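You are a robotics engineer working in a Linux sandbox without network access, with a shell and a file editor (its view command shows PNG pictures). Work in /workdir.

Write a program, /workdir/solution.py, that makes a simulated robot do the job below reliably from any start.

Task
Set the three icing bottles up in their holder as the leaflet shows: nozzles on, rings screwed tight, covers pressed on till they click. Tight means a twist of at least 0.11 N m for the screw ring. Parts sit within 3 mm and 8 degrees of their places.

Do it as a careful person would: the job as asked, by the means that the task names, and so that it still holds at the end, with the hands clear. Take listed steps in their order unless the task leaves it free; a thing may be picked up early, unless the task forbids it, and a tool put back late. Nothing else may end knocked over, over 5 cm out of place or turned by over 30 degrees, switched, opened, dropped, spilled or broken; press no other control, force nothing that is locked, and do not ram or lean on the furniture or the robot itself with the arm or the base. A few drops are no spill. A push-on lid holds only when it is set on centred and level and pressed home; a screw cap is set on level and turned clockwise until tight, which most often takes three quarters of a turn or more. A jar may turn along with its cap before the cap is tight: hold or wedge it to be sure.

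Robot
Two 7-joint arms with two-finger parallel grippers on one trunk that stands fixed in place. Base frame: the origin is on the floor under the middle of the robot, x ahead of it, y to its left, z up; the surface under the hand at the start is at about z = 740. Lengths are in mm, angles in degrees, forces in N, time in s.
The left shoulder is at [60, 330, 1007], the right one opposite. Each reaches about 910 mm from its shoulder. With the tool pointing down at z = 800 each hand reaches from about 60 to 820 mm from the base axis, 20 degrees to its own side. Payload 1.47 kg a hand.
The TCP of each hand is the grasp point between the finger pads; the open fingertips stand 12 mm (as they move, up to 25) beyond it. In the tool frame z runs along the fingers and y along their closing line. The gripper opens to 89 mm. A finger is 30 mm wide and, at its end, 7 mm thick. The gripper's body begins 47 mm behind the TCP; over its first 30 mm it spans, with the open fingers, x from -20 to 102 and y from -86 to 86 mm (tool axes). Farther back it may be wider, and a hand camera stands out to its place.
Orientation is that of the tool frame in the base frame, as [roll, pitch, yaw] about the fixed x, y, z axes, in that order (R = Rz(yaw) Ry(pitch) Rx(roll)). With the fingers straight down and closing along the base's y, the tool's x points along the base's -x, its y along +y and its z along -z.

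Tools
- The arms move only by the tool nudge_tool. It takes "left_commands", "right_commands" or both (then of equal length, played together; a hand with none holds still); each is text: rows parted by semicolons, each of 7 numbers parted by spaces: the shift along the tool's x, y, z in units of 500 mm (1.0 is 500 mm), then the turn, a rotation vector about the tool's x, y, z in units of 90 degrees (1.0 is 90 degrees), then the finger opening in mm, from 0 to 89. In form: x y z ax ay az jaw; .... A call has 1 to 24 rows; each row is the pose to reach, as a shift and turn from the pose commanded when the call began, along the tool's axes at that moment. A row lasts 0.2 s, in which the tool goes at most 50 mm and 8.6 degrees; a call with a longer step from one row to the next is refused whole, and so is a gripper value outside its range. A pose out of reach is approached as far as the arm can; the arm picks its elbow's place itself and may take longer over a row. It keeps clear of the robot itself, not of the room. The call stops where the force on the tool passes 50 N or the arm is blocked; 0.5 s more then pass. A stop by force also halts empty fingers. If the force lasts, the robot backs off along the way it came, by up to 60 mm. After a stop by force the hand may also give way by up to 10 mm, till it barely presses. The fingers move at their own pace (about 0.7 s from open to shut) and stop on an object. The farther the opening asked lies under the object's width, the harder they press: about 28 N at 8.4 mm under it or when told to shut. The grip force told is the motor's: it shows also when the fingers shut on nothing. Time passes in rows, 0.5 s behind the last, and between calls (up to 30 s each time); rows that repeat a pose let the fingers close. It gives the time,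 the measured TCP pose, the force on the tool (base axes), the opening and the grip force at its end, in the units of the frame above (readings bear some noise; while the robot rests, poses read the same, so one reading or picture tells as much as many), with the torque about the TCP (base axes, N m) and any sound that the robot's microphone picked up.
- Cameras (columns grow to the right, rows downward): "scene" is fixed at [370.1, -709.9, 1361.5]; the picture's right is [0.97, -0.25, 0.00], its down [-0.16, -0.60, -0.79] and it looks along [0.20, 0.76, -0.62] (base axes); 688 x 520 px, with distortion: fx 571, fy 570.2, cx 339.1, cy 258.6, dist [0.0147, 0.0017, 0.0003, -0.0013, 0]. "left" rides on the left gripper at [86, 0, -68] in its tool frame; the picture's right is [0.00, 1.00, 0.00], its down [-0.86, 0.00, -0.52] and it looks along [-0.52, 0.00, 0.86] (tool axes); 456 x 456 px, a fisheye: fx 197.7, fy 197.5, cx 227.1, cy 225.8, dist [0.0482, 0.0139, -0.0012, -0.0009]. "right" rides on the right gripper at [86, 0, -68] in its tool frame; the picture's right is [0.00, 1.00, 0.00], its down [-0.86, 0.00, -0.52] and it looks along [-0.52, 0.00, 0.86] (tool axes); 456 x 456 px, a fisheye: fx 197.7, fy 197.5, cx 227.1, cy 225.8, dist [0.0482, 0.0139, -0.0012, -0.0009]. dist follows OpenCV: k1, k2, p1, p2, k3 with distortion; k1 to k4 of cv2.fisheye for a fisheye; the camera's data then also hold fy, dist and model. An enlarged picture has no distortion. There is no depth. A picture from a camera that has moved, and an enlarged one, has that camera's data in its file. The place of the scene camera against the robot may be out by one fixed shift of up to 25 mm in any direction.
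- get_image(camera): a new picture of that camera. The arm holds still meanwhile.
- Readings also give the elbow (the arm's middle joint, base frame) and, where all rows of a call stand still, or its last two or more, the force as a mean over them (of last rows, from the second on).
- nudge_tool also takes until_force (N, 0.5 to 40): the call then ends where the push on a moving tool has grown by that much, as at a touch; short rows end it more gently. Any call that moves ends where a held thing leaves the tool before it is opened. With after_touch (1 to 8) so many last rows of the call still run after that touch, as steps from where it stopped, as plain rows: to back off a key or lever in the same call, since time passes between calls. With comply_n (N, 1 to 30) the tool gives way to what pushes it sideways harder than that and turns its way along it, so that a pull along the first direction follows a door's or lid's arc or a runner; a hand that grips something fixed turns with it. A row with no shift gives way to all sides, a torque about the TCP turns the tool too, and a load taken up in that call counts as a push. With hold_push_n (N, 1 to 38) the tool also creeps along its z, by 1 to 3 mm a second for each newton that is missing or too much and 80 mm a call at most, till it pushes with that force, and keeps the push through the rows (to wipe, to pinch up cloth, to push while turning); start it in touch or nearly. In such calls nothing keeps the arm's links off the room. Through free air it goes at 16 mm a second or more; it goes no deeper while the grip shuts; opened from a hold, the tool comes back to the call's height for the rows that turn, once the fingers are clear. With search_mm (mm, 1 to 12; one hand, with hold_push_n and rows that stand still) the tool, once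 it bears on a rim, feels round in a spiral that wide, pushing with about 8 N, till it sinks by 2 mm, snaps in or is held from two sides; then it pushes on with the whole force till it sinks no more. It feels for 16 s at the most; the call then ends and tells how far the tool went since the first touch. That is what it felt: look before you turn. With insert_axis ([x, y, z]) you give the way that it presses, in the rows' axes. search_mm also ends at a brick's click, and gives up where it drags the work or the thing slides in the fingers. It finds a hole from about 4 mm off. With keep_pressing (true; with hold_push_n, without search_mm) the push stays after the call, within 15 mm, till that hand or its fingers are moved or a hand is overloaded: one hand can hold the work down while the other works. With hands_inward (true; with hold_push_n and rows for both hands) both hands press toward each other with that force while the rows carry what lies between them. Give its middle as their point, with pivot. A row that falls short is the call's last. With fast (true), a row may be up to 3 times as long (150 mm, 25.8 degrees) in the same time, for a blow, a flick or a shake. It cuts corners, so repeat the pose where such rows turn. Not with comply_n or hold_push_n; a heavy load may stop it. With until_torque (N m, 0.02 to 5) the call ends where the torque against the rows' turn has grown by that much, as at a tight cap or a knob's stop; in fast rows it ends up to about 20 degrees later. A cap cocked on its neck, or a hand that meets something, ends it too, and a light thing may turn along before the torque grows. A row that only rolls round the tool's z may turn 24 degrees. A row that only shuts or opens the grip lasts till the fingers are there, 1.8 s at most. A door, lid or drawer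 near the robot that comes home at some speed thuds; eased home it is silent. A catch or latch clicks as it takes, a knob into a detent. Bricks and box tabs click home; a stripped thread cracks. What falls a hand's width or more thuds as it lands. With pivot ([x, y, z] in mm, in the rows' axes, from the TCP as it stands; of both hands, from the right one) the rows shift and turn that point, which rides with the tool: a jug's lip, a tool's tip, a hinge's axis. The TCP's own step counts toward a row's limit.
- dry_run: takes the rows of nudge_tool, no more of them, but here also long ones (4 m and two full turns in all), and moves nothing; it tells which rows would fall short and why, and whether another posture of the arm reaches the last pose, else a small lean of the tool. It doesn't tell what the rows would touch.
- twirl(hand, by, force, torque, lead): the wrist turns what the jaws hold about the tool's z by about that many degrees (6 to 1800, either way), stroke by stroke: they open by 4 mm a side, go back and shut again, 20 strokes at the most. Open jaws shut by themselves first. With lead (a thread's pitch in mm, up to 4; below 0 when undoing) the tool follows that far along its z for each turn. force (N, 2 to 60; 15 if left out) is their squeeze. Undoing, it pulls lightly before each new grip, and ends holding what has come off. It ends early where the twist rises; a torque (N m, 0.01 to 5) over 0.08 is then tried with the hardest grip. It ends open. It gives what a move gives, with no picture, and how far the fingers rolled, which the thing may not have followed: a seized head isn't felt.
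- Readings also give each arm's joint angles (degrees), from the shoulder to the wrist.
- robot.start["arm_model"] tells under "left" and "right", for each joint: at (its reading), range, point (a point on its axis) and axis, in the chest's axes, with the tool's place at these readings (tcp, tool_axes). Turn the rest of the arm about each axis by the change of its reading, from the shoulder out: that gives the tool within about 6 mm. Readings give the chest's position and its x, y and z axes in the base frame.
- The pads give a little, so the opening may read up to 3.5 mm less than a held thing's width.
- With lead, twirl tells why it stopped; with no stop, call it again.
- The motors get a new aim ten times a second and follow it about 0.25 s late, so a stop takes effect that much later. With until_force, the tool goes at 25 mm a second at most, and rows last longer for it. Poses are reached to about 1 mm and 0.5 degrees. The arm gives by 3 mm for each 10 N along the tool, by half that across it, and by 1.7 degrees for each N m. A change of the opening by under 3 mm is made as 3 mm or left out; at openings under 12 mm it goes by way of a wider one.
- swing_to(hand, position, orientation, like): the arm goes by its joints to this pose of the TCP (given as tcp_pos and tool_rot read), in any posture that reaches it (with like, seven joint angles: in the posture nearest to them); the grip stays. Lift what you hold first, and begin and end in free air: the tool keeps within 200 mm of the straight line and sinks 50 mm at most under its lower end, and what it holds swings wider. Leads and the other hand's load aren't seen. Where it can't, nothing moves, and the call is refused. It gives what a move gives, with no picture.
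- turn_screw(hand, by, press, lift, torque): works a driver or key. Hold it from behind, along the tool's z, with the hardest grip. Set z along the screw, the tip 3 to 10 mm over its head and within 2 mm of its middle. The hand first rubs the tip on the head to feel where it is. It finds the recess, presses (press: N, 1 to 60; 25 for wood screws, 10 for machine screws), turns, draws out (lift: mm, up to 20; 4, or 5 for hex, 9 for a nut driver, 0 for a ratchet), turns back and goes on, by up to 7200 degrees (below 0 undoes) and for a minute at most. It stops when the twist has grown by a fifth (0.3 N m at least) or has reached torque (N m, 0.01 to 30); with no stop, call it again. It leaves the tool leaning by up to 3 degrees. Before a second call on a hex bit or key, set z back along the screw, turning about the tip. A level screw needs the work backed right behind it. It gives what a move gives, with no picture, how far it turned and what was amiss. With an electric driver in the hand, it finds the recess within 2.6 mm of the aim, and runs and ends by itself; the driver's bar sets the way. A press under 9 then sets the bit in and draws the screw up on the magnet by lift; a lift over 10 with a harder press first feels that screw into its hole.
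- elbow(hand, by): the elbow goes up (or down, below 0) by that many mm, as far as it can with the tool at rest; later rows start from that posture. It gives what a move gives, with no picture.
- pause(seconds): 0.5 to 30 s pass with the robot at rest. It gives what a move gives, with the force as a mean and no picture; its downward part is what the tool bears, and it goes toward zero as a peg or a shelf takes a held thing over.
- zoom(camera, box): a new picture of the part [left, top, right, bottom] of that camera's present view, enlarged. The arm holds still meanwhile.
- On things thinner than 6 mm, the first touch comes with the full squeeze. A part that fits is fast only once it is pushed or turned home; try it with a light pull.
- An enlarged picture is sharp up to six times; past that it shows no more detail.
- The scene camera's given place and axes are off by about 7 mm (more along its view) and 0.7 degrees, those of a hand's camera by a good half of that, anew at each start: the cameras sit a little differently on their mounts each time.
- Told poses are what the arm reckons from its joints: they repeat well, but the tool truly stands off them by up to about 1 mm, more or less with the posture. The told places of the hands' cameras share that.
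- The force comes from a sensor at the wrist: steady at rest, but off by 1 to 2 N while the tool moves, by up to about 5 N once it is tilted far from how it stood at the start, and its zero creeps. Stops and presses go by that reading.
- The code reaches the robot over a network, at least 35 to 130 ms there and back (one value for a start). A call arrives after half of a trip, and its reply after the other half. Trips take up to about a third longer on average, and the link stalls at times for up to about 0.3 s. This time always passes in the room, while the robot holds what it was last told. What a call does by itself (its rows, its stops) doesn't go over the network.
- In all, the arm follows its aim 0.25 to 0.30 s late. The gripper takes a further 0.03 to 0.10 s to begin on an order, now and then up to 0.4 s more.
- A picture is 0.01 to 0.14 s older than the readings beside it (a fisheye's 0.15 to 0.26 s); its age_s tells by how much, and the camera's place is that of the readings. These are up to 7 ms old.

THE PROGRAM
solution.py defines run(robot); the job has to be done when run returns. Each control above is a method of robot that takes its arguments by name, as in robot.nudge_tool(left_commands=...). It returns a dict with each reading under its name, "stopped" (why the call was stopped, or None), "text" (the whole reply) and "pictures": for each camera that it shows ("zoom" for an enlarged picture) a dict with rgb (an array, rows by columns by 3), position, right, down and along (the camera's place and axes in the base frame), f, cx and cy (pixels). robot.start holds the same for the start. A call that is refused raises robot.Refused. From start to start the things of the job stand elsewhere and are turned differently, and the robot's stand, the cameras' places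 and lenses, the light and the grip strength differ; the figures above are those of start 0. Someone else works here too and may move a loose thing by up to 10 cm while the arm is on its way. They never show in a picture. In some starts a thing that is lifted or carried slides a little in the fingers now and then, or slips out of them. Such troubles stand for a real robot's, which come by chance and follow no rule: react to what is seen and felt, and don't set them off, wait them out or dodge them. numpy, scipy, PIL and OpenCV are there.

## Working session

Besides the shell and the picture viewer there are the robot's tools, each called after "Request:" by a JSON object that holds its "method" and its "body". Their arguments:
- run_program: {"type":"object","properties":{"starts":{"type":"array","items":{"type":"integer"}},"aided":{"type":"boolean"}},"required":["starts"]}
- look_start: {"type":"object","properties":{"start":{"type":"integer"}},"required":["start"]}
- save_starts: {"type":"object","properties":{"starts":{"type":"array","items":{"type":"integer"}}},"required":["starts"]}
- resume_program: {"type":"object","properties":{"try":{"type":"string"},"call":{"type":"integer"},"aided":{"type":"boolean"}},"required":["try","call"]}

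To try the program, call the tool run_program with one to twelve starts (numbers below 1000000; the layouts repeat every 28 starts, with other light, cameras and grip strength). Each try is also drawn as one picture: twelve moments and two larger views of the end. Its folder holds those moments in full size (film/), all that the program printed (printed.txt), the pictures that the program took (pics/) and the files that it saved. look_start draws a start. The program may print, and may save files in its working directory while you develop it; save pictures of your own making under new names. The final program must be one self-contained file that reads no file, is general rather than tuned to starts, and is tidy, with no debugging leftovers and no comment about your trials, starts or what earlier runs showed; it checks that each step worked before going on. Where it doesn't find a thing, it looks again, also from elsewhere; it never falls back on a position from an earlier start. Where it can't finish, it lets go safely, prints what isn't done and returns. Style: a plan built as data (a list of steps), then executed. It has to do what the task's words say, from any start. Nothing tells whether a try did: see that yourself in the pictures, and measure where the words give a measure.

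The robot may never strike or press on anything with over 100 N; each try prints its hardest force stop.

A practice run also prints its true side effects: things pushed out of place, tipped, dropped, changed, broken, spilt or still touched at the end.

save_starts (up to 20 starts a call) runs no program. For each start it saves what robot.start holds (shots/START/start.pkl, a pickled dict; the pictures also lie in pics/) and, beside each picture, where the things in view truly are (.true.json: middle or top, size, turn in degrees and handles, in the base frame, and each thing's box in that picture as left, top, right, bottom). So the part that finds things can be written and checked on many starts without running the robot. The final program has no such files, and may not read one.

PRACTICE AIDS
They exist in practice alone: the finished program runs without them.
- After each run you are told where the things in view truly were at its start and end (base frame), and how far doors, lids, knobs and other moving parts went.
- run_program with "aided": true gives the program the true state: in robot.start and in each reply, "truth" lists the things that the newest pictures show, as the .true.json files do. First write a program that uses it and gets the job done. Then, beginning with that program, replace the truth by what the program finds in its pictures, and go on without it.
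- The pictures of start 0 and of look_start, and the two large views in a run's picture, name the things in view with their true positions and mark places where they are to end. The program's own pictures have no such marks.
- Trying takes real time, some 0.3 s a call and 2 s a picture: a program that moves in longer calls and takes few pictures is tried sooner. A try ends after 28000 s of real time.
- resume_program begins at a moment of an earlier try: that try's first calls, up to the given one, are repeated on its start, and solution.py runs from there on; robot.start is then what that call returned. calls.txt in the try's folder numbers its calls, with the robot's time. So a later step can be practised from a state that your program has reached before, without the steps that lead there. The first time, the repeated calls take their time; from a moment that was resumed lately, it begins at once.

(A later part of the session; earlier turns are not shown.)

```bash
cd /workdir && cat src/d_plan.py src/e_rig.py
```

```text
# ---------------------------------------------------------------- choosing grips and ways

@dataclass(frozen=True)
class Hold:
    """Where a part is gripped: its width there, and the heights on it that the fingertips reach
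    when they come from its top (foot) or from its base (head)."""

    width: float
    foot: float
    head: float = 0.0
    play: float = 14.0

    @property
    def opening(self):
        return self.width + self.play

    def grip(self, lean, beyond=None):
        """The tool's pose in the part's frame. beyond is how far the pads reach past its axis."""
        if beyond is None:
            beyond = np.interp(90 - abs(90 - abs(lean)), (0, 15, 30, 45, 60, 90), (15, 20, 23, 21, 19, 15))
        tool, side = tool_pose((0, 0, 0), 0, lean), (1 if lean >= 0 else -1)
        corners = place(tool, [(x, 0, fingertip(self.width)) for x in (-15, 15)])
        height = self.foot - corners[:, 2].min() if abs(lean) < 115 else self.head - corners[:, 2].max()
        return shifted(tool, (side * (beyond - (side * corners[:, 0]).max()), 0, height))


HOLDS = {"bottle": Hold(44, 44, 50), "ring": Hold(38, 4, 18), "cover": Hold(33.4, 4, 28),
         **{kind: Hold(21.5, 4, 20) for kind in NOZZLE_OF.values()}}
COLLAR = Hold(27.3, 19.8, play=7)
COVER_TOP = Hold(0, 41.7, play=0)
SPINS = np.array([turn(z=angle) for angle in range(0, 360, 15)])
LINK_RADIUS = 55.0
LEEWAY = 2.5  # mm and degrees by which limits are eased for a grip that has come out a little off its plan


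@dataclass
class Stance:
    """A pose of the tool that an arm can take, with its posture and a cost."""

    hand: str
    pose: np.ndarray
    joints: np.ndarray
    cost: float = 0.0


def park_pose(arm):
    return tool_pose((arm.shoulder[0] + 210, arm.shoulder[1] + 210 * arm.side, 1010), 45 * arm.side)


def from_above(poses, leeway=0.0):
    """Those tool poses that can take a thing off a table or put it there."""
    x, y, z = np.degrees(np.arcsin(np.clip(poses[:, 2, :3], -1, 1))).T
    return poses[(x > -38 - leeway) & (np.abs(y) < 17.5 + leeway) & (z < -25 + leeway)]


def flatness(poses):
    """The cost of tool poses that lean so far as to bring the hand close to the table."""
    return 15 * ((poses[:, 2, 2] > -0.64) | (poses[:, 2, 0] < -0.45))


class Planner:
    """Rates poses of the hands among the things on the table."""

    def __init__(self, arms, things):
        self.arms, self.things = arms, things
        self.bounds = np.array([[np.inf, np.inf], [-np.inf, -np.inf]])

    def standing(self, without=None):
        return [thing for thing in self.things if thing.pose is not None and thing is not without]

    def note_bounds(self):
        """Widens the stretch of table that is known to bear nothing but the things of the job."""
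        for thing in self.standing():
            points = thing.points[:, :2]
            self.bounds = np.array([np.minimum(self.bounds[0], points.min(0)),
                                    np.maximum(self.bounds[1], points.max(0))])

    def ceiling(self, without=None):
        """The height above which the way is free."""
        return max([TABLE + 102, *(thing.points[:, 2].max() for thing in self.standing(without))]) + 12

    def surroundings(self, points):
        """How high unknown things may stand under each point: beyond the bounds they are taken to
        rise as steeply as a leaning leaflet."""
        x, y = points[..., 0], points[..., 1]
        sideways = np.maximum(y - self.bounds[1, 1], self.bounds[0, 1] - y)
        return TABLE + (np.maximum(x - self.bounds[1, 0], np.minimum(sideways, x - 330)) - 22) / 0.58

    def gaps(self, hand, points, without):
        """How near each row of points comes to each thing, to the surroundings and to the arms."""
        gaps = [thing.shape.distance(local(thing.pose, points)) for thing in self.standing(without)]
        gaps.append(0.5 * (points[..., 2] - self.surroundings(points)))
        other = self.arms[HANDS[hand == "left"]]
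        ends = other.shoulder[:2], park_pose(other)[:2, 3]
        share = np.clip((points[..., :2] - ends[0]) @ unit(ends[1] - ends[0]), 0, length(ends[1] - ends[0]))
        gaps.append(length(points[..., :2] - ends[0] - share[..., None] * unit(ends[1] - ends[0])) - 130)
        gaps.append(length(points[..., :2] - self.arms[hand].shoulder[:2]) - 85)
        return np.array([gap.min(-1) for gap in gaps])

    def links(self, hand, joints):
        """Middles of balls that cover the wrist and the forearm."""
        tools, points, _ = self.arms[hand].forward(joints)
        wrist = [tools[:, :3, 3] - depth * tools[:, :3, 2] for depth in (185, 247)]
        forearm = [points[:, 5] + share * (points[:, 3] - points[:, 5]) for share in (0, 0.15, 0.3)]
        return np.stack(wrist + forearm, 1)

    def link_gaps(self, hand, joints, without):
        links = self.links(hand, joints)
        return np.vstack([self.gaps(hand, links, without), links[..., 2].min(1) - TABLE]) - LINK_RADIUS

    def arm_clear(self, hand, pose, joints, without):
        """Whether the arm, going on from this posture, gets to the pose and keeps off everything."""
        joints, reached = self.arms[hand].inverse([pose], [joints], 14)
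        return reached[0] and self.link_gaps(hand, joints, without).min() > 0

    def lifts(self, hand, poses, joints, hang, without):
        """How far each pose must rise for the arm, and what hangs below the TCP, to be above all."""
        corners = np.vstack(hand_solids(OPEN) + hand_solids(20)).reshape(-1, 3)
        lowest = np.minimum((poses[:, 2, :3] @ corners.T).min(1), -hang) + poses[:, 2, 3]
        lowest = np.minimum(lowest, self.links(hand, joints)[..., 2].min(1) - LINK_RADIUS)
        return self.ceiling(without) - lowest

    def rate(self, hand, poses, opening, hang=0.0, without=None, leeway=0.0):
        """The cost of each pose (infinite where it can't be had) and the posture for it."""
        arm, costs, joints = self.arms[hand], np.full(len(poses), np.inf), np.zeros((len(poses), 7))
        cloud, tips = hand_points(opening)
        points = np.einsum("nij,pj->npi", poses[:, :3, :3], cloud) + poses[:, None, :3, 3]
        gaps = np.vstack([self.gaps(hand, points, without), points[:, ~tips, 2].min(1) - TABLE - 8])
        free = np.flatnonzero((gaps.min(0) > 2 - leeway) & (points[:, tips, 2].min(1) > TABLE + 2.4 - leeway))
        if not len(free):
            return costs, joints
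        poses = poses[free]
        joints[free], reached = arm.inverse(poses)
        link_gaps = self.link_gaps(hand, joints[free], without)
        raised = poses.copy()
        raised[:, 2, 3] += np.maximum(self.lifts(hand, poses, joints[free], hang, without), 0)
        upper, reached_above = arm.inverse(raised, joints[free], 14)
        stretch = np.max([length(arm.forward(q)[1][:, 5] - arm.shoulder) for q in (joints[free], upper)], 0)
        cost = (8 * np.exp(-gaps[:, free] / 7).sum(0) + 8 * np.exp(-np.maximum(link_gaps, 0) / 20).sum(0)
                + 8 * np.exp((stretch - arm.span) / 18) + (joints[free, 6] / 130) ** 4 + (joints[free, 4] / 110) ** 4
                + (np.minimum(joints[free, 5] - 20, 0) / 45) ** 2 + (np.maximum(joints[free, 5] - 110, 0) / 30) ** 2
                + (np.maximum(joints[free, 3] - 145, 0) / 20) ** 2)
        sound = (reached & reached_above & (link_gaps.min(0) > 5 - leeway) & (stretch < arm.span - 5 + leeway)
                 & (np.abs(joints[free, 6]) < 162 + leeway) & (np.abs(upper - joints[free]).max(1) < 70 + leeway))
        costs[free[sound]] = cost[sound]
        return costs, joints

    def best(self, hand, poses, opening, hang=0.0, without=None, extra=0.0, leeway=0.0):
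        """The cheapest of the poses; its cost is infinite if none will do."""
        if not len(poses):
            return Stance(hand, None, None, np.inf)
        costs, joints = self.rate(hand, poses, opening, hang, without, leeway)
        index = (costs + extra).argmin()
        return Stance(hand, poses[index], joints[index], (costs + extra)[index])

    def putting(self, hand, part, grip, goal, leeway=0.0):
        """How to put the gripped part at the goal; grip is the tool's pose in the part's frame."""
        poses, bottom = goal @ SPINS @ grip, place(goal, part.shape.hull)[:, 2].min()
        on_table = bottom < TABLE + 1 or tilt_of(goal) > 10
        poses = from_above(poses, leeway) if on_table else poses
        hang = (poses[:, 2, 3] - bottom).max(initial=0)
        return self.best(hand, poses, HOLDS[part.kind].opening, hang, part, on_table * flatness(poses), leeway)

    def transfer(self, part, goal):
        """The best way to take the part such that the same grip puts it at the goal."""
        hold, raised = HOLDS[part.kind], part.points[:, 2].min() > TABLE + 20
        reaches = (15, 12, 9, 6) if raised or part.lying or replace(part, pose=goal).lying else (None,)
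        best = Stance(None, None, None, np.inf)
        for lean in range(-168, 181, 12):
            sets = [part.pose @ SPINS @ hold.grip(lean, beyond) for beyond in reaches]
            sets = sets if raised else [from_above(poses) for poses in sets]
            poses = np.vstack(sets)
            if not len(poses) or (goal @ SPINS @ hold.grip(lean))[:, 2, 2].min() > 0.25:
                continue
            shallow = np.repeat([(15 - (beyond or 15)) ** 2 / 20 for beyond in reaches], [len(s) for s in sets])
            awkward = shallow + flatness(poses) + 8 + np.abs(poses[:, 2, :3]) @ (5, 8, -8)
            for hand in HANDS:
                taking = self.best(hand, poses, hold.opening, poses[0, 2, 3] - part.points[:, 2].min(), extra=awkward)
                if taking.cost < best.cost:
                    taking.cost += self.putting(hand, part, np.linalg.inv(part.pose) @ taking.pose, goal).cost
                    best = min(best, taking, key=lambda stance: stance.cost)
        return best

    def shortfall(self, points, margin, without):
        """How far each row of points must rise to pass over all that is within the margin of it."""
        floor = np.maximum(self.surroundings(points), TABLE)
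        for thing in self.standing(without):
            level = points * (1, 1, 0) + thing.middle[2] * UP
            near = thing.shape.distance(local(thing.pose, level)) < margin
            floor[near] = np.maximum(floor[near], thing.points[:, 2].max())
        return (floor - points[..., 2]).max(-1)

    def low_way(self, start, end, part):
        """Poses for carrying a part from over one stance to over another, no higher than what lies
        between them needs; None if the arm can't follow them."""
        arm, ends = self.arms[start.hand], np.array([start.pose[:3, 3], end.pose[:3, 3]])
        count = int(max(length(ends[1] - ends[0]) / 25, np.abs(end.joints - start.joints).max() / 6)) + 3
        joints = np.linspace(start.joints, end.joints, count)
        poses = arm.forward(joints)[0]
        poses[:, :3, 3], poses[0], poses[-1] = np.linspace(*ends, count), start.pose, end.pose
        cloud = np.vstack([hand_points(HOLDS[part.kind].width)[0], local(start.pose, part.points)])
        points = np.einsum("nij,pj->npi", poses[:, :3, :3], cloud) + poses[:, None, :3, 3]
        links = self.links(start.hand, arm.inverse(poses, joints, 8)[0]) - LINK_RADIUS * UP
        heights = poses[:, 2, 3] + 18 + np.maximum(self.shortfall(points, 22, part),
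                                                   self.shortfall(links, LINK_RADIUS + 15, part))
        heights[[0, -1]] = np.maximum(heights[[0, -1]], ends[:, 2])
        heights = np.minimum(np.maximum.accumulate(heights), np.maximum.accumulate(heights[::-1])[::-1])
        poses[:, 2, 3] = (heights - 25 * np.abs(np.subtract.outer(range(count), range(count)))).max(1)
        joints, reached = arm.inverse(poses, joints)
        clear = self.link_gaps(start.hand, joints, part).min() > 0
        return list(poses) if reached.all() and clear and np.abs(np.diff(joints, axis=0)).max() < 20 else None

    def free_spots(self, part, count):
        """Places in easy reach of both arms where there is most room on the table."""
        grid = table_grid(TABLE + 10)[::3, ::3].reshape(-1, 3)
        grid = grid[(grid[:, :2] > self.bounds[0] + 30).all(1) & (grid[:, :2] < self.bounds[1] - 30).all(1)]
        room = np.min([thing.shape.distance(local(thing.pose, grid)) for thing in self.standing(part)], 0)
        worth = np.minimum(room, part.shape.size + 55) - 0.12 * length(grid[:, :2] - (470, 0))
        worth[room < part.shape.size + 10] = -np.inf
        for _ in range(count):
            if np.isfinite(worth.max()):
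                spot = grid[worth.argmax()]
                worth[length(grid - spot) < 90] = -np.inf
                yield spot - 10 * UP

    def stopovers(self, part, spot, rests):
        for rest in rests:
            for heading in range(0, 360, 45) if rest[0] % 180 else [0]:
                yield resting_pose(part.shape, rest, spot, heading)

    def refuges(self, hand, part, grip):
        """Poses in which the gripped part can be put on the table, one for each free place. Those in
        which it stays come first, then those from which it tips over."""
        tipping = [(tilt, 6 - place(turn(y=tilt), part.shape.hull)[:, 2].min()) for tilt in range(15, 180, 25)]
        for rests, spot in product((part.shape.rests, tipping), list(self.free_spots(part, 5))):
            yield from islice((goal for goal in self.stopovers(part, spot, rests)
                               if np.isfinite(self.putting(hand, part, grip, goal).cost)), 1)

    def route(self, part, goal):
        """How to take the part and where to put it next: the goal, or else a place on the table
        from which the goal is in easy reach. None if there is no such way."""
        direct = self.transfer(part, goal)
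        best, origin = (direct.cost, direct, goal), part.pose
        rests = [rest for rest in part.shape.rests if rest[0] <= tilt_of(origin) + 20 and rest[0] < 180]
        for spot in self.free_spots(part, 3):
            if best[0] < 30:
                break
            for stopover in self.stopovers(part, spot, rests):
                first = self.transfer(part, stopover)
                if first.cost + 10 < best[0]:
                    part.pose = stopover
                    total = first.cost + self.transfer(part, goal).cost
                    part.pose = origin
                    best = min(best, (total, first, stopover), key=lambda way: way[0])
        return best[1:] if np.isfinite(best[0]) else None

    def aside(self, part):
        """How to take the part and where to put it, to have it out of the way."""
        ways = [(self.transfer(part, goal), goal) for spot in self.free_spots(part, 3)
                for goal in self.stopovers(part, spot, part.shape.rests[:2])]
        if not any(np.isfinite(stance.cost) for stance, _ in ways):
            raise Trouble(f"no arm can take the {part} away")
        return min(ways, key=lambda way: way[0].cost)

    def outlets(self, part):
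        """The headings in which a part can slide, each with the cost of the best place that way, by its
        room and its reach, and the steps till there."""
        for heading in range(0, 360, 10):
            steps = np.outer(range(0, 301, 20), turn(z=heading)[:3, 0])
            room = np.min([thing.shape.distance(local(thing.pose, part.points + steps[:, None])).min(1)
                           for thing in self.standing(part)], 0)
            ends = (part.middle + steps)[:, :2]
            far = np.min([length(ends - arm.shoulder[:2]) for arm in self.arms.values()], 0)
            costs = length(steps) / 20 + np.maximum(35 - room, 0) + np.maximum(far - 650, 0) / 3
            good = ((np.minimum.accumulate(room) > min(room[0], 4) - 2) & (length(steps) > 30)
                    & (ends > self.bounds[0] + 15).all(1) & (ends < self.bounds[1] - 15).all(1))
            if good.any():
                last = np.where(good, costs, np.inf).argmin()
                yield heading, costs[last], steps[:last + 1]

    def pushing(self, part):
        """How the shut fingers can push a part into the open: the stance behind it, and the shift."""
        hull, ways = part.points, []
        for (heading, cost, steps), side, lean, offset in product(self.outlets(part), range(0, 360, 45),
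                                                                  range(-12, 49, 12), (-8, 0, 8)):
            lane = pose_of((*part.middle[:2], hull[:, 2].min() + 4)) @ turn(z=heading)
            body, tool = local(lane, hull), tool_pose((0, 0, 0), side, lean)
            tip = place(tool, fingertip(0) * UP)
            fingers = place(tool, hand_points(0)[0])
            bottom = fingers[:, 2].min()
            front = fingers[fingers[:, 2] < bottom + body[:, 2].max() + 10, 0].max()
            start = lane @ shifted(tool, (body[:, 0].min() - front - 5, offset - tip[1], -bottom))
            ways.append((cost + abs(offset) / 2 + abs(lean) / 12 + 6 * (side % 90 > 0) + 4 * (side % 180 == 0),
                         start, steps))
        offers = []
        for hand in HANDS if ways else ():
            costs, joints = self.rate(hand, np.array([start for _, start, _ in ways]), 0)
            offers += [(Stance(hand, start, posture, cost + extra), steps)
                       for cost, posture, (extra, start, steps) in zip(costs, joints, ways) if np.isfinite(cost)]
        for stance, steps in sorted(offers, key=lambda offer: offer[0].cost):
            poses = np.array([shifted(stance.pose, step) for step in steps])
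            if np.isfinite(self.rate(stance.hand, poses, 0, without=part)[0]).all():
                return stance, steps[-1] + 5 * unit(steps[-1])
        part.missed_at.append(part.middle)
        raise Trouble(f"no arm can bring the {part} to its place")

    def sweep(self, ring, hold):
        """The widest turn that a hand can give the ring: the stance it begins in, and its angle."""
        best, headings = (0, None), np.arange(360, -360, -10)
        upright = pose_of(ring.pose[:3, 3])
        for lean, hand in product((0, 15, 25, 35, 45), HANDS):
            poses = np.array([upright @ turn(z=heading) @ hold.grip(lean) for heading in headings[:36]])
            costs, joints = self.rate(hand, poses, hold.opening, without=ring)
            for first in np.flatnonzero(np.isfinite(costs)):
                last = first
                while (last - first < 35 and np.isfinite(costs[(last + 1) % 36])
                       and np.abs(joints[(last + 1) % 36] - joints[last % 36]).max() < 25):
                    last += 1
                    arc = np.arange(first, last + 1) % 36
                    worth = min(last - first, 32 if lean == 0 else 10) / (costs[arc].max() + 10)
                    if worth > best[0] and last - first >= 3:
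                        best = (worth, Stance(hand, poses[first], joints[first], costs[first]), 10 * (last - first))
        if not best[0]:
            raise Trouble(f"no arm can turn the {ring}")
        return best[1:]



# ---------------------------------------------------------------- the robot

MOST_ROWS = 24
GIVE = 0.62  # mm that the aim of a pressing arm goes on for each newton
MOST_STRAIN = 32.0  # mm that it may go on in all before the arm counts as blocked


class Rig:
    """The robot's controls, in terms of poses."""

    def __init__(self, robot):
        self.robot = robot
        self.state = dict(robot.start)
        self.reply = robot.start
        self.arms = {hand: Arm(hand, robot.start) for hand in HANDS}
        self.lenses = {hand: robot.start["pictures"][hand] for hand in HANDS}
        self.mounts = {hand: np.linalg.inv(self.pose(hand)) @ camera_pose(self.lenses[hand])
                       for hand in HANDS}
        self.corrections = {hand: np.eye(4) for hand in HANDS}
        self.jaws = {hand: OPEN for hand in HANDS}
        self.unloaded = np.zeros(3)
        self.heard = ""

    def call(self, control, **arguments):
        try:
            self.reply = getattr(self.robot, control)(**arguments)
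        except self.robot.Refused as refusal:
            raise Trouble(f"{control} was refused: {refusal}") from None
        self.state.update(self.reply)
        self.heard += str(self.reply.get("heard", ""))
        return self.reply

    def read(self, hand, name):
        return np.array(self.state[f"{hand}_{name}"], float)

    def pose(self, hand):
        axes = Rotation.from_euler("xyz", self.read(hand, "tool_rot"), degrees=True).as_matrix()
        return pose_of(self.read(hand, "tcp_pos"), axes)

    def play(self, hand, poses, **options):
        """One call through these poses; gives the reason for a stop, if there was one."""
        back = np.linalg.inv(self.pose(hand))
        rows = []
        for pose in poses:
            step = back @ pose
            spin = Rotation.from_matrix(step[:3, :3]).as_rotvec(degrees=True)
            rows.append(" ".join(f"{v:.5f}" for v in (*step[:3, 3] / 500, *spin / 90, self.jaws[hand])))
        return self.call("nudge_tool", **{f"{hand}_commands": ";".join(rows)}, **options)["stopped"]

    def move(self, hand, *goals, stride=45.0, **options):
        """Straight moves from goal to goal; gives the reason for a stop, if there was one."""
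        poses = [self.pose(hand)]
        for goal in goals:
            start = poses[-1]
            shift, spin = goal[:3, 3] - start[:3, 3], rotvec_between(start, goal)
            count = int(max(length(shift) / stride, length(spin) / 7.5)) + 1
            poses += [shifted(turned(start, spin * share, start[:3, 3]), shift * share)
                      for share in np.arange(1, count + 1) / count]
        for first in range(1, len(poses), MOST_ROWS):
            stopped = self.play(hand, poses[first:first + MOST_ROWS], **options)
            if stopped:
                return stopped
        return None

    def spin(self, hand, angle, centre, **options):
        """Turns the tool clockwise, as seen from above, about the vertical through a point."""
        start = self.pose(hand)
        if tilt_of(start) > 175:
            angles = np.linspace(0, angle, int(abs(angle) / 23) + 2)[1:]
            return self.play(hand, [start @ turn(z=a) for a in angles], **options)
        angles = np.linspace(0, angle, int(abs(angle) / 7) + 2)[1:]
        return self.move(hand, *(turned(start, -a * UP, centre) for a in angles), **options)

    def tare(self, hand):
        """Forces and sounds count from here on."""
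        self.heard, self.unloaded = "", self.read(hand, "ft_force")

    def force(self, hand):
        return self.read(hand, "ft_force") - self.unloaded

    def twist(self, hand, centre):
        """The torque against a clockwise turn about the vertical through a point, in N m. Its zero
        depends on how the tool stands."""
        lever = (self.pose(hand)[:3, 3] - centre) / 1000
        return (self.read(hand, "wrist_torque") + np.cross(lever, self.read(hand, "ft_force")))[2]

    @property
    def clicked(self):
        return "snap" in self.heard or "click" in self.heard

    def bear(self, hand, push, till_click=False):
        """Presses straight down with this force. The arm gives sideways too, which is made up for."""
        start, strain = self.pose(hand), 0.0
        for _ in range(8):
            force, sunk = self.force(hand), start[2, 3] - self.pose(hand)[2, 3]
            deeper = np.clip(GIVE * (push - force[2]), -20, min(10, MOST_STRAIN - strain))
            if abs(deeper) < 1.55 or sunk > 7 or (not push and force[2] < 0) or (till_click and self.clicked):
                break
            self.play(hand, [shifted(start, (*0.12 * force[:2], -sunk - deeper))])
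            strain += deeper

    def grip(self, hand, opening):
        """Opens or shuts the fingers; gives their width."""
        self.jaws[hand] = float(np.clip(opening, 0, OPEN))
        self.play(hand, [self.pose(hand)])
        return float(self.read(hand, "grip_width"))

    def swing(self, hand, goal, joints=None, halvings=2):
        """Goes through free air to a pose, with the elbow up. Where the robot finds no way, it goes in
        shorter legs, and at last straight."""
        arm = self.arms[hand]
        joints = arm.inverse([goal])[0][0] if joints is None else joints
        angles = Rotation.from_matrix(goal[:3, :3]).as_euler("xyz", degrees=True)
        with suppress(Trouble):
            self.call("swing_to", hand=hand, position=goal[:3, 3].tolist(), orientation=angles.tolist(),
                      like=joints.tolist())
            return
        if halvings:
            midway = (self.read(hand, "joint angles") + joints)[None] / 2
            via = pose_of((self.pose(hand) + goal)[:3, 3] / 2, arm.forward(midway)[0][0, :3, :3])
            self.swing(hand, via, arm.inverse([via], midway)[0][0], halvings - 1)
            self.swing(hand, goal, joints, halvings - 1)
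        elif stopped := self.move(hand, goal):
            raise Trouble(f"the arm was stopped: {stopped}")

    def look(self, hand, point, radius):
        """An enlarged picture of what lies within the radius around a point."""
        lens, camera = self.lenses[hand], self.pose(hand) @ self.mounts[hand]
        ray = local(camera, point)
        middle = np.arctan2(length(ray[:2]), ray[2])
        middle *= 1 + sum(k * middle ** (2 * i + 2) for i, k in enumerate(lens["dist"]))
        centre = lens["f"] * middle * unit(ray[:2]) + (lens["cx"], lens["cy"])
        size = len(lens["rgb"])
        half = np.clip(lens["f"] * np.arctan(radius / length(ray)), size / 12, size / 4)
        centre = np.clip(centre, half, size - half)
        box = [int(v) for v in (*centre - half, *centre + half)]
        picture = self.call("zoom", camera=hand, box=box)["pictures"]["zoom"]
        return View(picture, self.corrections[hand], point, self.pose(hand), self.read(hand, "grip_width"))
```

```bash
cd /workdir && cat dev/odd4.py dev/q1.py dev/q2.py dev/q5.py dev/wrap.py dev/build.py; nproc; ls
```

```text
_SIG = {0: [583.0, -33.0], 1: [648.0, -85.0], 2: [607.0, 10.0], 3: [593.0, -41.0], 4: [658.0, 4.0], 5: [474.0, 21.0], 6: [590.0, -51.0], 7: [519.0, 165.0], 8: [674.0, -96.0], 9: [482.0, 51.0], 10: [657.0, -23.0], 11: [642.0, 19.0], 12: [638.0, -99.0], 13: [619.0, 107.0], 14: [651.0, 50.0], 15: [643.0, 68.0], 16: [673.0, -74.0], 17: [649.0, 90.0], 18: [567.0, 52.0], 19: [413.0, 113.0], 20: [614.0, -47.0], 21: [403.0, 26.0], 22: [659.0, -17.0], 23: [598.0, 65.0], 24: [595.0, -23.0], 25: [588.0, 9.0], 26: [737.0, 89.0], 27: [531.0, 14.0]}
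_TESTS = {
 17: {"blue ring": "on green", "red cover": "on own"},
 18: {"red ring": "on own", "red cover": "on blue"},
 19: {"red bottle": "on blue", "green ring": "on own"},
 20: {"blue ring": "on own upside", "star nozzle": "lean 45"},
 21: {"round nozzle": "on blue", "blue cover": "on green"},
 22: {"red ring": "on own slant", "blue bottle": "lean 65"},
 23: {"green ring": "lean 70", "blue cover": "on own slant"},
 24: {"blue bottle": "on green", "red ring": "on blue slant"},
 25: {"red bottle": "lean 65", "blue ring": "on own"},
 26: {"red ring": "on green", "red cover": "on green"},
 27: {"grass nozzle": "lean 45", "green ring": "on own upside"},
 0: {"red ring": "lean 70", "red bottle": "on blue slant"},
}
_pending = None
_mount0 = Job.mount
def _odd_mount(self, part):
    """Sets a part down gently in an odd place and forgets where, to try the search and the recovery."""
    global _pending
    if _pending is None:
        layout = min(_SIG, key=lambda k: length(self.holder.middle[:2] - _SIG[k]))
        _pending = dict(_TESTS.get(layout, {})); _L("LAYOUT", layout, _pending)
    test = part.pose is not None and _pending.pop(str(part), None)
    if not test: return _mount0(self, part)
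    pl, words = self.planner, test.split()
    _L("ODD", part, test)
    def put(goals, height):
        for goal in goals:
            st = pl.transfer(part, goal)
            if np.isfinite(st.cost):
                self.take(part, st); self.carry(goal, height); self.refit_held(self.look(part)); self.lower(goal, height); self.release(); part.pose = goal
                return True
        _L("ODD: no way")
    if words[0] == "on":
        colour = part.colour if words[1] == "own" else words[1]
        seat = self.seat(replace(part, colour=colour)); goals = [seat]
        if "upside" in test:
            put([g for spot in pl.free_spots(part, 3) for g in pl.stopovers(part, spot, [part.shape.rests[1]])], 20)
            goals = [shifted(seat, 33 * UP) @ turn(y=180)]
        if "slant" in test:
            goals = [shifted(turned(seat, place(turn(z=h), (28, 0, 0)), seat[:3, 3] + (22 if part.kind != "bottle" else 0) * UP), (8 if part.kind != "bottle" else 22) * UP) for h in range(0, 360, 60)]
        put(goals, 55)
    else:
        goals = []
        skin = np.vstack([part.shape.hull] + [revolve(part.shape.wall, np.full(len(part.shape.wall), a)) for a in np.arange(0, 6.28, .2)])
        for x, side in product((-42, 42, 100, -100), (1, -1)):
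            pose = self.holder.pose @ pose_of((x, side * 160, 0)) @ turn(x=side * float(words[1]))
            pose = shifted(pose, (TABLE - place(pose, skin)[:, 2].min()) * UP)
            while self.holder.shape.distance(local(self.holder.pose, place(pose, skin))).min() > 1.5:
                pose = shifted(pose, -0.5 * side * self.holder.pose[:3, 1])
            if min(t.shape.distance(local(t.pose, place(pose, skin))).min() for t in pl.standing(part)) > 0.3: goals.append(pose)
        put(goals, 25)
    part.lose(); self.surveyed = False
Job.mount = _odd_mount
import sys; sys.path.insert(0,'/workdir/dev')
from vt import *
def survey_views(run,first=None,n=24):
    fs=sorted(glob.glob(f'/workdir/runs/{run}/view*.pkl')); ns=[int(f[-8:-4]) for f in fs]
    ns=[k for k in ns if first is None or k>=first][:n]
    job=ljob(pickle.load(open(sorted(f for f in glob.glob(f'/workdir/runs/{run}/state*.pkl') if int(f[-8:-4])>=ns[-1])[0],'rb')))
    V=[]
    for k in ns:
        d=pickle.load(open(f'/workdir/runs/{run}/view{k:04d}.pkl','rb')); pic=dict(d['pic']); pic['rgb']=cv2.imdecode(pic['rgb'],1)
        V.append(View(pic,job.rig.corrections[d['hand']],d['aim'],d['pose'],d['w']))
    return job,V,d['truth']
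if __name__=='__main__':
    job,V,tr=survey_views('036_start149')
    for tint in ('blue','red','green','gold','silver','black'):
        t=time.time()
        hs=np.arange(TABLE+10,TABLE+150,2*CELL)
        vol=np.stack([table_map(V,tint,h) for h in hs]); grid=np.stack([table_grid(h) for h in hs])
        for size in (8,):
            sm=ndimage.gaussian_filter(vol,(size/8,size/CELL,size/CELL))-ndimage.gaussian_filter(vol,(size/8,3*size/CELL,3*size/CELL))
            pk=(sm==ndimage.maximum_filter(sm,(5,7,7)))
            o=np.argsort(-sm[pk])[:7]
            print(tint,size,[(grid[pk][i].astype(int).tolist(),round(float(sm[pk][i]),2)) for i in o],round(time.time()-t,1))
import sys; sys.path.insert(0,'/workdir/dev')
from q1 import *
if __name__=='__main__':
    job,V,tr=survey_views(sys.argv[1],int(sys.argv[2]))
    for key in sys.argv[3:]:
        t0=time.time(); p=job.parts[tuple(key.split(':'))]
        sc,pose=find_caught(p,job.holder,V,job.planner.standing(p))
        print(sys.argv[1],p, None if p.pose is None else p.middle.round(), 'found %.2f'%sc, None if pose is None else (place(pose,p.shape.middle).round(1),round(tilt_of(pose))), round(time.time()-t0),flush=True)
import sys; sys.path.insert(0,'/workdir/dev')
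from q1 import *
import re
def after(run,text):
    s=open(f'/workdir/runs/{run}/log.txt').read(); return [int(x) for x in re.findall(r'== take_stock\(\) \[call (\d+)',s[s.index(text):])]
if __name__=='__main__':
  for run,text,c in (('038_start158','ODD red ring','red'),('038_start159','ODD green ring','green'),('038_start165','ODD blue ring','blue'),('038_start167','ODD green ring','green')):
    job,V,tr=survey_views(run,after(run,text)[0])
    b,n,r,cv=job.stacks[c]
    b.pose=job.seat(b); 
    print(run,'ring vs seat',(r.pose[:3,3]-job.seat(r)[:3,3]).round(1))
    n.pose=pose_of((*r.pose[:2,3],838)); oth=job.planner.standing(n)
    print('   nozzle strict %.2f loose %.2f tint %.2f'%(support(n.shape,n.pose,V,oth,True),support(n.shape,n.pose,V,oth),tint_share(n,V,oth)),'bottle %.2f'%likeness(b,V,job.planner.standing(b),.5),flush=True)
  job,V,tr=survey_views('036_start149'); b,n,r,cv=job.stacks['blue']; r.pose=job.seat(r)
  for k in NOZZLE_OF.values():
    m=replace(n,kind=k,tint=TINTS[k],shape=None,pose=job.seat(n)); oth=job.planner.standing(n)
    print('absent',k,'strict %.2f loose %.2f tint %.2f'%(support(m.shape,m.pose,V,oth,True),support(m.shape,m.pose,V,oth),tint_share(m,V,oth)))


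# ======== dev only ========
import pickle as _pk, time as _tm, traceback as _tb
RESUME = __RESUME__
STOP_AT = __STOP__
_log = open("log.txt", "w", buffering=1)
_G = dict(n=0, t=0.0, depth=0, looks=0, job=None, truth=None, cmd={})
def _L(*a): print("  " * _G["depth"] + " ".join(str(x) for x in a), file=_log)
def _r(v, n=1): return np.round(np.asarray(v, float), n).tolist()
_ORDER = [("holder", "wooden"), ("bottle", "red"), ("round", "red"), ("bottle", "blue"), ("star", "blue"), ("bottle", "green"), ("grass", "green"),
          ("ring", "red"), ("cover", "red"), ("ring", "blue"), ("cover", "blue"), ("ring", "green"), ("cover", "green")]
def _true_near(part):
    key = {"holder": "holder", "bottle": "icing bottle", "ring": "screw ring", "cover": "nozzle cover"}.get(part.kind, part.kind + " nozzle")
    th = [t for t in (_G["truth"] or []) if key in t["name"]]
    if not th or part.pose is None: return ""
    t = min(th, key=lambda t: length(np.array(t["centre"]) - part.middle))
    return f"err={_r(part.middle - t['centre'])} ttilt={t.get('tilt')}"
class _Robot:
    def __init__(s, robot): s._r = robot; s.start = robot.start; s.Refused = robot.Refused
    def __getattr__(s, name):
        def f(**k):
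            try: r = getattr(s._r, name)(**k)
            except s.Refused as e:
                _L("REFUSED", name, e, k); raise
            _G["n"] += 1; _G["t"] = r.get("time", _G["t"])
            if "truth" in r: _G["truth"] = r["truth"]
            h = k.get("hand") or ("left" if "left_commands" in k else "right" if "right_commands" in k else None)
            if h:
                rows = k.get(h + "_commands", "")
                last = [float(v) for v in rows.split(";")[-1].split()] if rows else None
                opt = {a: b for a, b in k.items() if not a.endswith("commands") and a not in ("hand", "position", "orientation", "like", "insert_axis")}
                _L(f"#{_G['n']} {_G['t']:.1f} {name[:5]} {h[0]}", f"n={rows.count(';') + 1} d={_r(np.array(last[:3]) * 500)} a={_r(np.array(last[3:6]) * 90)} j={last[6]:.0f}" if rows else f"to={_r(k['position'])} like={[round(v) for v in k['like']]}", opt or "",
                   "p=", r[h + "_tcp_pos"], r[h + "_tool_rot"], "F=", r[h + "_ft_force"], "T=", r[h + "_wrist_torque"], "w=", r[h + "_grip_width"], r[h + "_finger_force"], "q=", [round(v) for v in r[h + "_joint angles"]],
                   ("STOP " + r["stopped"][:90]) if r.get("stopped") else "", ("HEARD " + str(r["heard"])) if r.get("heard") else "")
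                if "search_mm" in k: _L("TEXT", r["text"][:400].replace("\n", " | "), {a: b for a, b in r.items() if not a.startswith(("left_", "right_", "chest", "text", "truth", "pictures"))})
            return r
        return f
def _state(job):
    rig = job.rig
    return dict(parts=[(p.pose, p.mounted, p.fastened, p.missed_at, p.sunk, p.lost_at) for p in job.planner.things], bounds=job.planner.bounds, corr=rig.corrections, jaws=rig.jaws,
                held=job.planner.things.index(job.held) if job.held else None, grip=job.grip, hand=job.hand, flags=(job.surveys, job.surveyed, job.inspected),
                state={k: v for k, v in rig.state.items() if k != "pictures"}, start=_G["start"], n=_G["n"], unloaded=rig.unloaded)
def _restore(job, d):
    for p, v in zip(job.planner.things, d["parts"]): p.pose, p.mounted, p.fastened, p.missed_at, p.sunk, p.lost_at = (*v, None)[:6]
    job.planner.bounds = d["bounds"]; job.rig.jaws = d["jaws"]; job.rig.state.update(d["state"]); job.rig.unloaded = np.ravel(d["unloaded"])[:3]
    for h in HANDS: job.rig.corrections[h][:] = d["corr"][h]
    job.held = None if d["held"] is None else job.planner.things[d["held"]]; job.grip = d["grip"]; job.hand = d["hand"]
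    job.surveys, job.surveyed, job.inspected = d["flags"]
class _Stop(BaseException): pass
def _trace(cls, name, after=None, save=False, quiet=False):
    old = getattr(cls, name)
    def f(self, *a, **k):
        if save and _G["depth"] == 0:
            _pk.dump(_state(self), open(f"state{_G['n']:04d}.pkl", "wb"))
            if STOP_AT and STOP_AT in f"{name} {a[0] if a else ''}": raise _Stop
        label = f"{name}({', '.join(str(x) for x in a if isinstance(x, (Part, int, float)) and (name != 'refind' or isinstance(x, Part)))})"
        if not quiet: _L(("== " if _G["depth"] == 0 else "") + label, f"[call {_G['n']}, t={_G['t']:.0f}]" if _G["depth"] == 0 else "")
        before = a[0].pose if a and isinstance(a[0], Part) else self.held.pose if getattr(self, "held", None) else None
        _G["depth"] += 1
        try: out = old(self, *a, **k)
        except Trouble as e:
            _L("TROUBLE in", label, e, _G.get("like") if quiet else ""); raise
        finally: _G["depth"] -= 1
        if after: _L("->", label, after(self, a, out, before))
        return out
    setattr(cls, name, f)
_support = support
def support(*a, **k):
    v = _support(*a, **k); _G["like"] = round(float(v), 2); return v
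_refit = refit
def refit(*a):
    v = _refit(*a); _G["like"] = round(float(v[0]), 2); return v
_fc = find_caught
def find_caught(part, *a):
    v = _fc(part, *a); _L("find_caught", part, round(float(v[0]), 2), v[1] is not None and (_r(place(v[1], part.shape.middle)), round(tilt_of(v[1])), _true_near(replace(part, pose=v[1])))); return v
_look = Rig.look
def _look2(self, hand, point, radius):
    v = _look(self, hand, point, radius); _G["looks"] += 1; _G["view"] = v
    pic = dict(self.reply["pictures"]["zoom"]); pic["rgb"] = cv2.imencode(".png", pic["rgb"])[1]
    _pk.dump(dict(pic=pic, hand=hand, aim=point, pose=self.pose(hand), w=self.read(hand, "grip_width"), job=_state(_G["job"]), truth=_G["truth"]), open(f"view{_G['n']:04d}.pkl", "wb"))
    _L(f"#{_G['n']} look {hand[0]} r={radius:.0f} px={v.pixel:.2f} age={pic.get('age_s')}")
    return v
Rig.look = _look2
for _n in ("mount", "screw", "press", "inspect", "take_stock", "withdraw"): _trace(Job, _n, save=True)
_trace(Job, "survey", save=True, after=lambda s, a, o, b: "".join(f"\n      {p} {None if p.pose is None else (_r(p.middle), round(tilt_of(p.pose)))} m={p.mounted} {_true_near(p)}" for p in s.planner.things))
_trace(Job, "take", after=lambda s, a, o, b: f"{_true_near(a[0])} tilt={tilt_of(a[0].pose):.1f} corr={_r(s.rig.corrections[s.hand][:3, 3])}")
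_trace(Planner, "low_way", quiet=True, after=lambda s, a, o, b: o and [round(p[2, 3]) for p in o[::3]])
_trace(Planner, "arm_clear", quiet=True, after=lambda s, a, o, b: o)
for _n in ("let_go", "insert", "lay_down", "shove", "release", "park", "carry", "track_down", "put_aside"): _trace(Job, _n)
_trace(Job, "settle", after=lambda s, a, o, b: o, quiet=True)
_trace(Job, "stroke", after=lambda s, a, o, b: f"torque {o:.3f}", quiet=True)
_trace(Planner, "pushing", quiet=True, after=lambda s, a, o, b: f"{o[0].hand} cost={o[0].cost:.0f} lean={180 - tilt_of(o[0].pose):.0f} shift={_r(o[1])}")
_trace(Job, "perches", quiet=True, after=lambda s, a, o, b: f"{o} mounted={a[0].mounted} like={_G['like']} tilt={o and _r(tilt_of(a[0].pose))} {_true_near(a[0])}")
_trace(Job, "reach", after=lambda s, a, o, b: f"high by {o:.1f}")
_trace(Job, "lower", after=lambda s, a, o, b: f"gap {o:.1f}", quiet=True)
_trace(Job, "click_home", after=lambda s, a, o, b: a[0].fastened, quiet=True)
_trace(Job, "refind", quiet=True, after=lambda s, a, o, b: f"like={_G['like']} moved={_r(a[0].pose[:3, 3] - b[:3, 3])} {_true_near(a[0])}")
_trace(Job, "sits", quiet=True, after=lambda s, a, o, b: f"{o} like={_G['like']} off={o and _r(a[0].pose[:3, 3] - s.seat(a[0])[:3, 3])} {_true_near(a[0])}")
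_trace(Job, "refit_held", quiet=True, after=lambda s, a, o, b: f"sup={support(s.held.shape, s.held.pose, [a[0]]):.2f} moved={_r(s.held.pose[:3, 3] - b[:3, 3])} tool={_r((s.held.middle - place(b, s.held.shape.middle)) @ s.tool[:3, :3])} turn={_r(rotvec_between(b, s.held.pose) @ s.tool[:3, :3])} {_true_near(s.held)}")
_trace(Planner, "route", quiet=True, after=lambda s, a, o, b: o and f"{o[0].hand} cost={o[0].cost:.0f} lean={180 - tilt_of(o[0].pose):.0f} direct={o[1] is a[1]}")
_trace(Planner, "sweep", quiet=True, after=lambda s, a, o, b: f"{o[0].hand} cost={o[0].cost:.0f} lean={180 - tilt_of(o[0].pose):.0f} angle={o[1]}")
_init = Job.__init__
def _init2(self, robot):
    _G["job"] = self
    if RESUME:
        d = _pk.load(open(RESUME, "rb")); now = robot.start; robot.start = _G["start"] = d["start"]; _G["n"] = d["n"]
        _init(self, robot); _restore(self, d); self.rig.state.update({k: v for k, v in now.items() if k != "pictures"})
    else:
        st = dict(robot.start); st["pictures"] = {h: {**st["pictures"][h], "rgb": [0] * len(st["pictures"][h]["rgb"])} for h in HANDS}; _G["start"] = st
        _init(self, robot)
Job.__init__ = _init2
_run = run
def run(robot):
    t = _tm.time()
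    try: _run(_Robot(robot))
    except _Stop: _L("stopped as asked")
    except Exception: _L(_tb.format_exc()); raise
    finally: _L(f"END calls={_G['n']} sim={_G['t']:.0f} real={_tm.time() - t:.0f}")
"""build.py [final] [resume=PATH] [stop=TEXT] [extra=FILE]"""
import sys,glob
a=dict((x.split('=',1)+[True])[:2] for x in sys.argv[1:])
s=''.join(open(f).read() for f in sorted(glob.glob('/workdir/src/[a-z]_*.py')))
if 'final' not in a:
    if 'extra' in a: s+='\n\n'+open(a['extra']).read()
    s+=open('/workdir/dev/wrap.py').read().replace('__RESUME__',repr(a.get('resume'))).replace('__STOP__',repr(a.get('stop')))
open('/workdir/solution.py','w').write(s); compile(s,'s','exec'); print(len(s.splitlines()),'lines')
2
dev
log.txt
pics
runs
shots
solution.py
src
start0
```

```bash
cd /workdir && cat dev/vt.py | head -40; cat dev/q6.py; ls runs | tail -14; for r in 158 159 162 165 168; do grep -n "ODD\|== take_stock" runs/038_start$r/log.txt | head -8; done
```

```text
"""offline helpers"""
import sys,pickle,json,glob,time,numpy as np,cv2,types
from PIL import Image
S=types.ModuleType('S'); sys.modules['S']=S
exec(compile(''.join(open(f).read() for f in sorted(glob.glob('/workdir/src/[a-z]_*.py'))),'sol','exec'),S.__dict__)
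from S import *
NAMES=[('holder','wooden'),('bottle','red'),('round','red'),('bottle','blue'),('star','blue'),('bottle','green'),('grass','green'),('ring','red'),('cover','red'),('ring','blue'),('cover','blue'),('ring','green'),('cover','green')]
TINT={'round':'silver','star':'gold','grass':'black'}
def true_parts(things):
    th=[t for t in things if any(k in t['name'] for k in ('bottle','nozzle','screw ring'))]; assert len(th)==13,len(th)
    out=[]
    for (k,c),t in zip(NAMES,th):
        p=Part(k,c,TINT.get(k,c)); ce=np.array(t['centre'])
        if k=='holder': p.pose=pose_of((ce[0],ce[1],740))@turn(z=t['yaw'])
        else:
            T=turn(z=t['yaw'])@turn(y=t['tilt']); p.pose=shifted(T,ce-place(T,p.shape.middle))
            if t['tilt']==0 and ce[2]<793: p.pose[2,3]=740
            if k=='cover' and t['tilt']>80: p.pose=resting_pose(p.shape,p.shape.rests[0],ce,t['yaw'])
        out.append(p)
    return out
def load(f):
    d=pickle.load(open(f,'rb')); corr={h:np.eye(4) for h in HANDS}
    V=[View(v['pic'],corr[v['hand']],v['aim'],v['pose'],v['w']) for v in d['views']]
    return d,V,corr
def overlay(view,parts,sc=2,crop=None):
    im=cv2.resize((255*(view.rgb/255.)**.8).astype(np.uint8),None,fx=sc,fy=sc,interpolation=cv2.INTER_CUBIC)
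    cs,_=cv2.findContours(cv2.resize((view.clear<.5).astype(np.uint8),None,fx=sc,fy=sc,interpolation=0),cv2.RETR_LIST,cv2.CHAIN_APPROX_NONE); cv2.drawContours(im,cs,-1,(0,255,255),1)
    for p in parts:
        L=outline(p.shape,p.pose,view,[o for o in parts if o is not p])
        for u in view.project(L.points): cv2.circle(im,tuple(int(round(((v+.5)*sc-.5)*16)) for v in u),16,(255,0,255),-1,cv2.LINE_AA,4)
    return im
def sheet(ims,cols,name='/tmp/m.png'):
    h=max(i.shape[0] for i in ims); w=max(i.shape[1] for i in ims); W=np.zeros((h*((len(ims)+cols-1)//cols),w*cols,3),np.uint8)
    for k,i in enumerate(ims): W[h*(k//cols):h*(k//cols)+i.shape[0],w*(k%cols):w*(k%cols)+i.shape[1]]=i
    Image.fromarray(W).save(name)
def cshow(corr): return ' '.join(f"{h[0]}:{np.round(c[:3,3],1)}{np.round(Rotation.from_matrix(c[:3,:3]).as_rotvec(degrees=True),2)}" for h,c in corr.items())
np.set_printoptions(suppress=True,linewidth=200)
def lview(run,n):
    """(view, job-like) for a logged look"""
    d=pickle.load(open(glob.glob(f'/workdir/runs/{run}/view{n:04d}.pkl')[0],'rb')); st=d['job']
import sys; sys.path.insert(0,'/workdir/dev')
from q5 import *
CASES=[('038_start162','ODD blue bottle','blue'),('038_start168','ODD red bottle','red'),('038_start165','ODD red bottle','red')]
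def true_bottle(tr):
    t=[t for t in tr if t['name']=='icing bottle' and t['tilt']>20][0]
    T=turn(z=t['yaw'])@turn(y=t['tilt']); return shifted(T,np.array(t['centre'])-place(T,SHAPES['bottle'].middle))
if __name__=='__main__':
  ims=[]
  for run,text,c in CASES:
    for first in after(run,text)[:2]:
        job,V,tr=survey_views(run,first); b=job.stacks[c][0]
        trs=[pickle.load(open(f,'rb'))['truth'] for f in sorted(glob.glob(f'runs/{run}/view*.pkl')) if first<=int(f[-8:-4])<first+34]
        T=true_bottle([t for tr in trs for t in tr]); b.pose=T
        grid = place(job.holder.pose, np.moveaxis(np.mgrid[-172:173:CELL, -88:89:CELL, 8:150:CELL], 0, -1))
        print(run,first,'like %.2f'%likeness(b,V,job.planner.standing(b)),'in holder',local(job.holder.pose,b.middle).round())
        print('   3d',local(T,spots(tint_map(V,c,grid),grid,4)).round().astype(int).tolist())
        sp=tinted_spots(b,V); d=length((sp-b.middle)[:,:2]); print('   table',[(int(i),local(T,sp[i]+22*UP).round().astype(int).tolist()) for i in np.flatnonzero(d<70)],flush=True)
    ims+=[cv2.resize(overlay(V[k],[b],1),(400,400)) for k in (2,5,14,17)]
  sheet(ims,4)
036_start149
037_start149
038_start157
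038_start158
038_start159
038_start160
038_start161
038_start162
038_start163
038_start164
038_start165
038_start166
038_start167
038_start168
1:== take_stock() [call 0, t=0]
278:  ODD red ring on own
311:== take_stock() [call 148, t=208]
402:== take_stock() [call 193, t=280]
434:== take_stock() [call 201, t=292]
466:== take_stock() [call 209, t=304]
1:== take_stock() [call 0, t=0]
48:  ODD red bottle on blue
81:== take_stock() [call 44, t=69]
377:== take_stock() [call 185, t=274]
648:  ODD green ring on own
677:== take_stock() [call 376, t=574]
767:== take_stock() [call 421, t=649]
800:== take_stock() [call 430, t=658]
1:== take_stock() [call 0, t=0]
75:== take_stock() [call 37, t=58]
169:  ODD blue bottle lean 65
200:== take_stock() [call 107, t=169]
257:== take_stock() [call 140, t=197]
334:== take_stock() [call 178, t=295]
392:== take_stock() [call 212, t=324]
449:== take_stock() [call 245, t=386]
1:== take_stock() [call 0, t=0]
48:  ODD red bottle lean 65
88:== take_stock() [call 43, t=69]
144:== take_stock() [call 76, t=96]
534:  ODD blue ring on own
564:== take_stock() [call 301, t=474]
655:== take_stock() [call 345, t=543]
687:== take_stock() [call 353, t=552]
1:== take_stock() [call 0, t=0]
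48:  ODD red bottle on blue slant
79:== take_stock() [call 43, t=67]
135:== take_stock() [call 76, t=96]
191:== take_stock() [call 109, t=154]
247:== take_stock() [call 142, t=214]
303:== take_stock() [call 175, t=273]
359:== take_stock() [call 208, t=332]
```

```bash
cd /workdir && grep -h "not in the fingers as it should be" runs/02[47]_*/printed.txt runs/03[0-4]_*/printed.txt | sed 's/.*: the //' | awk '{print $2}' | sort | uniq -c; ls -d runs/02[47]_* runs/03[0-4]_* | wc -l
```

```text
      6 bottle
      9 cover
      3 nozzle
      9 ring
84
```

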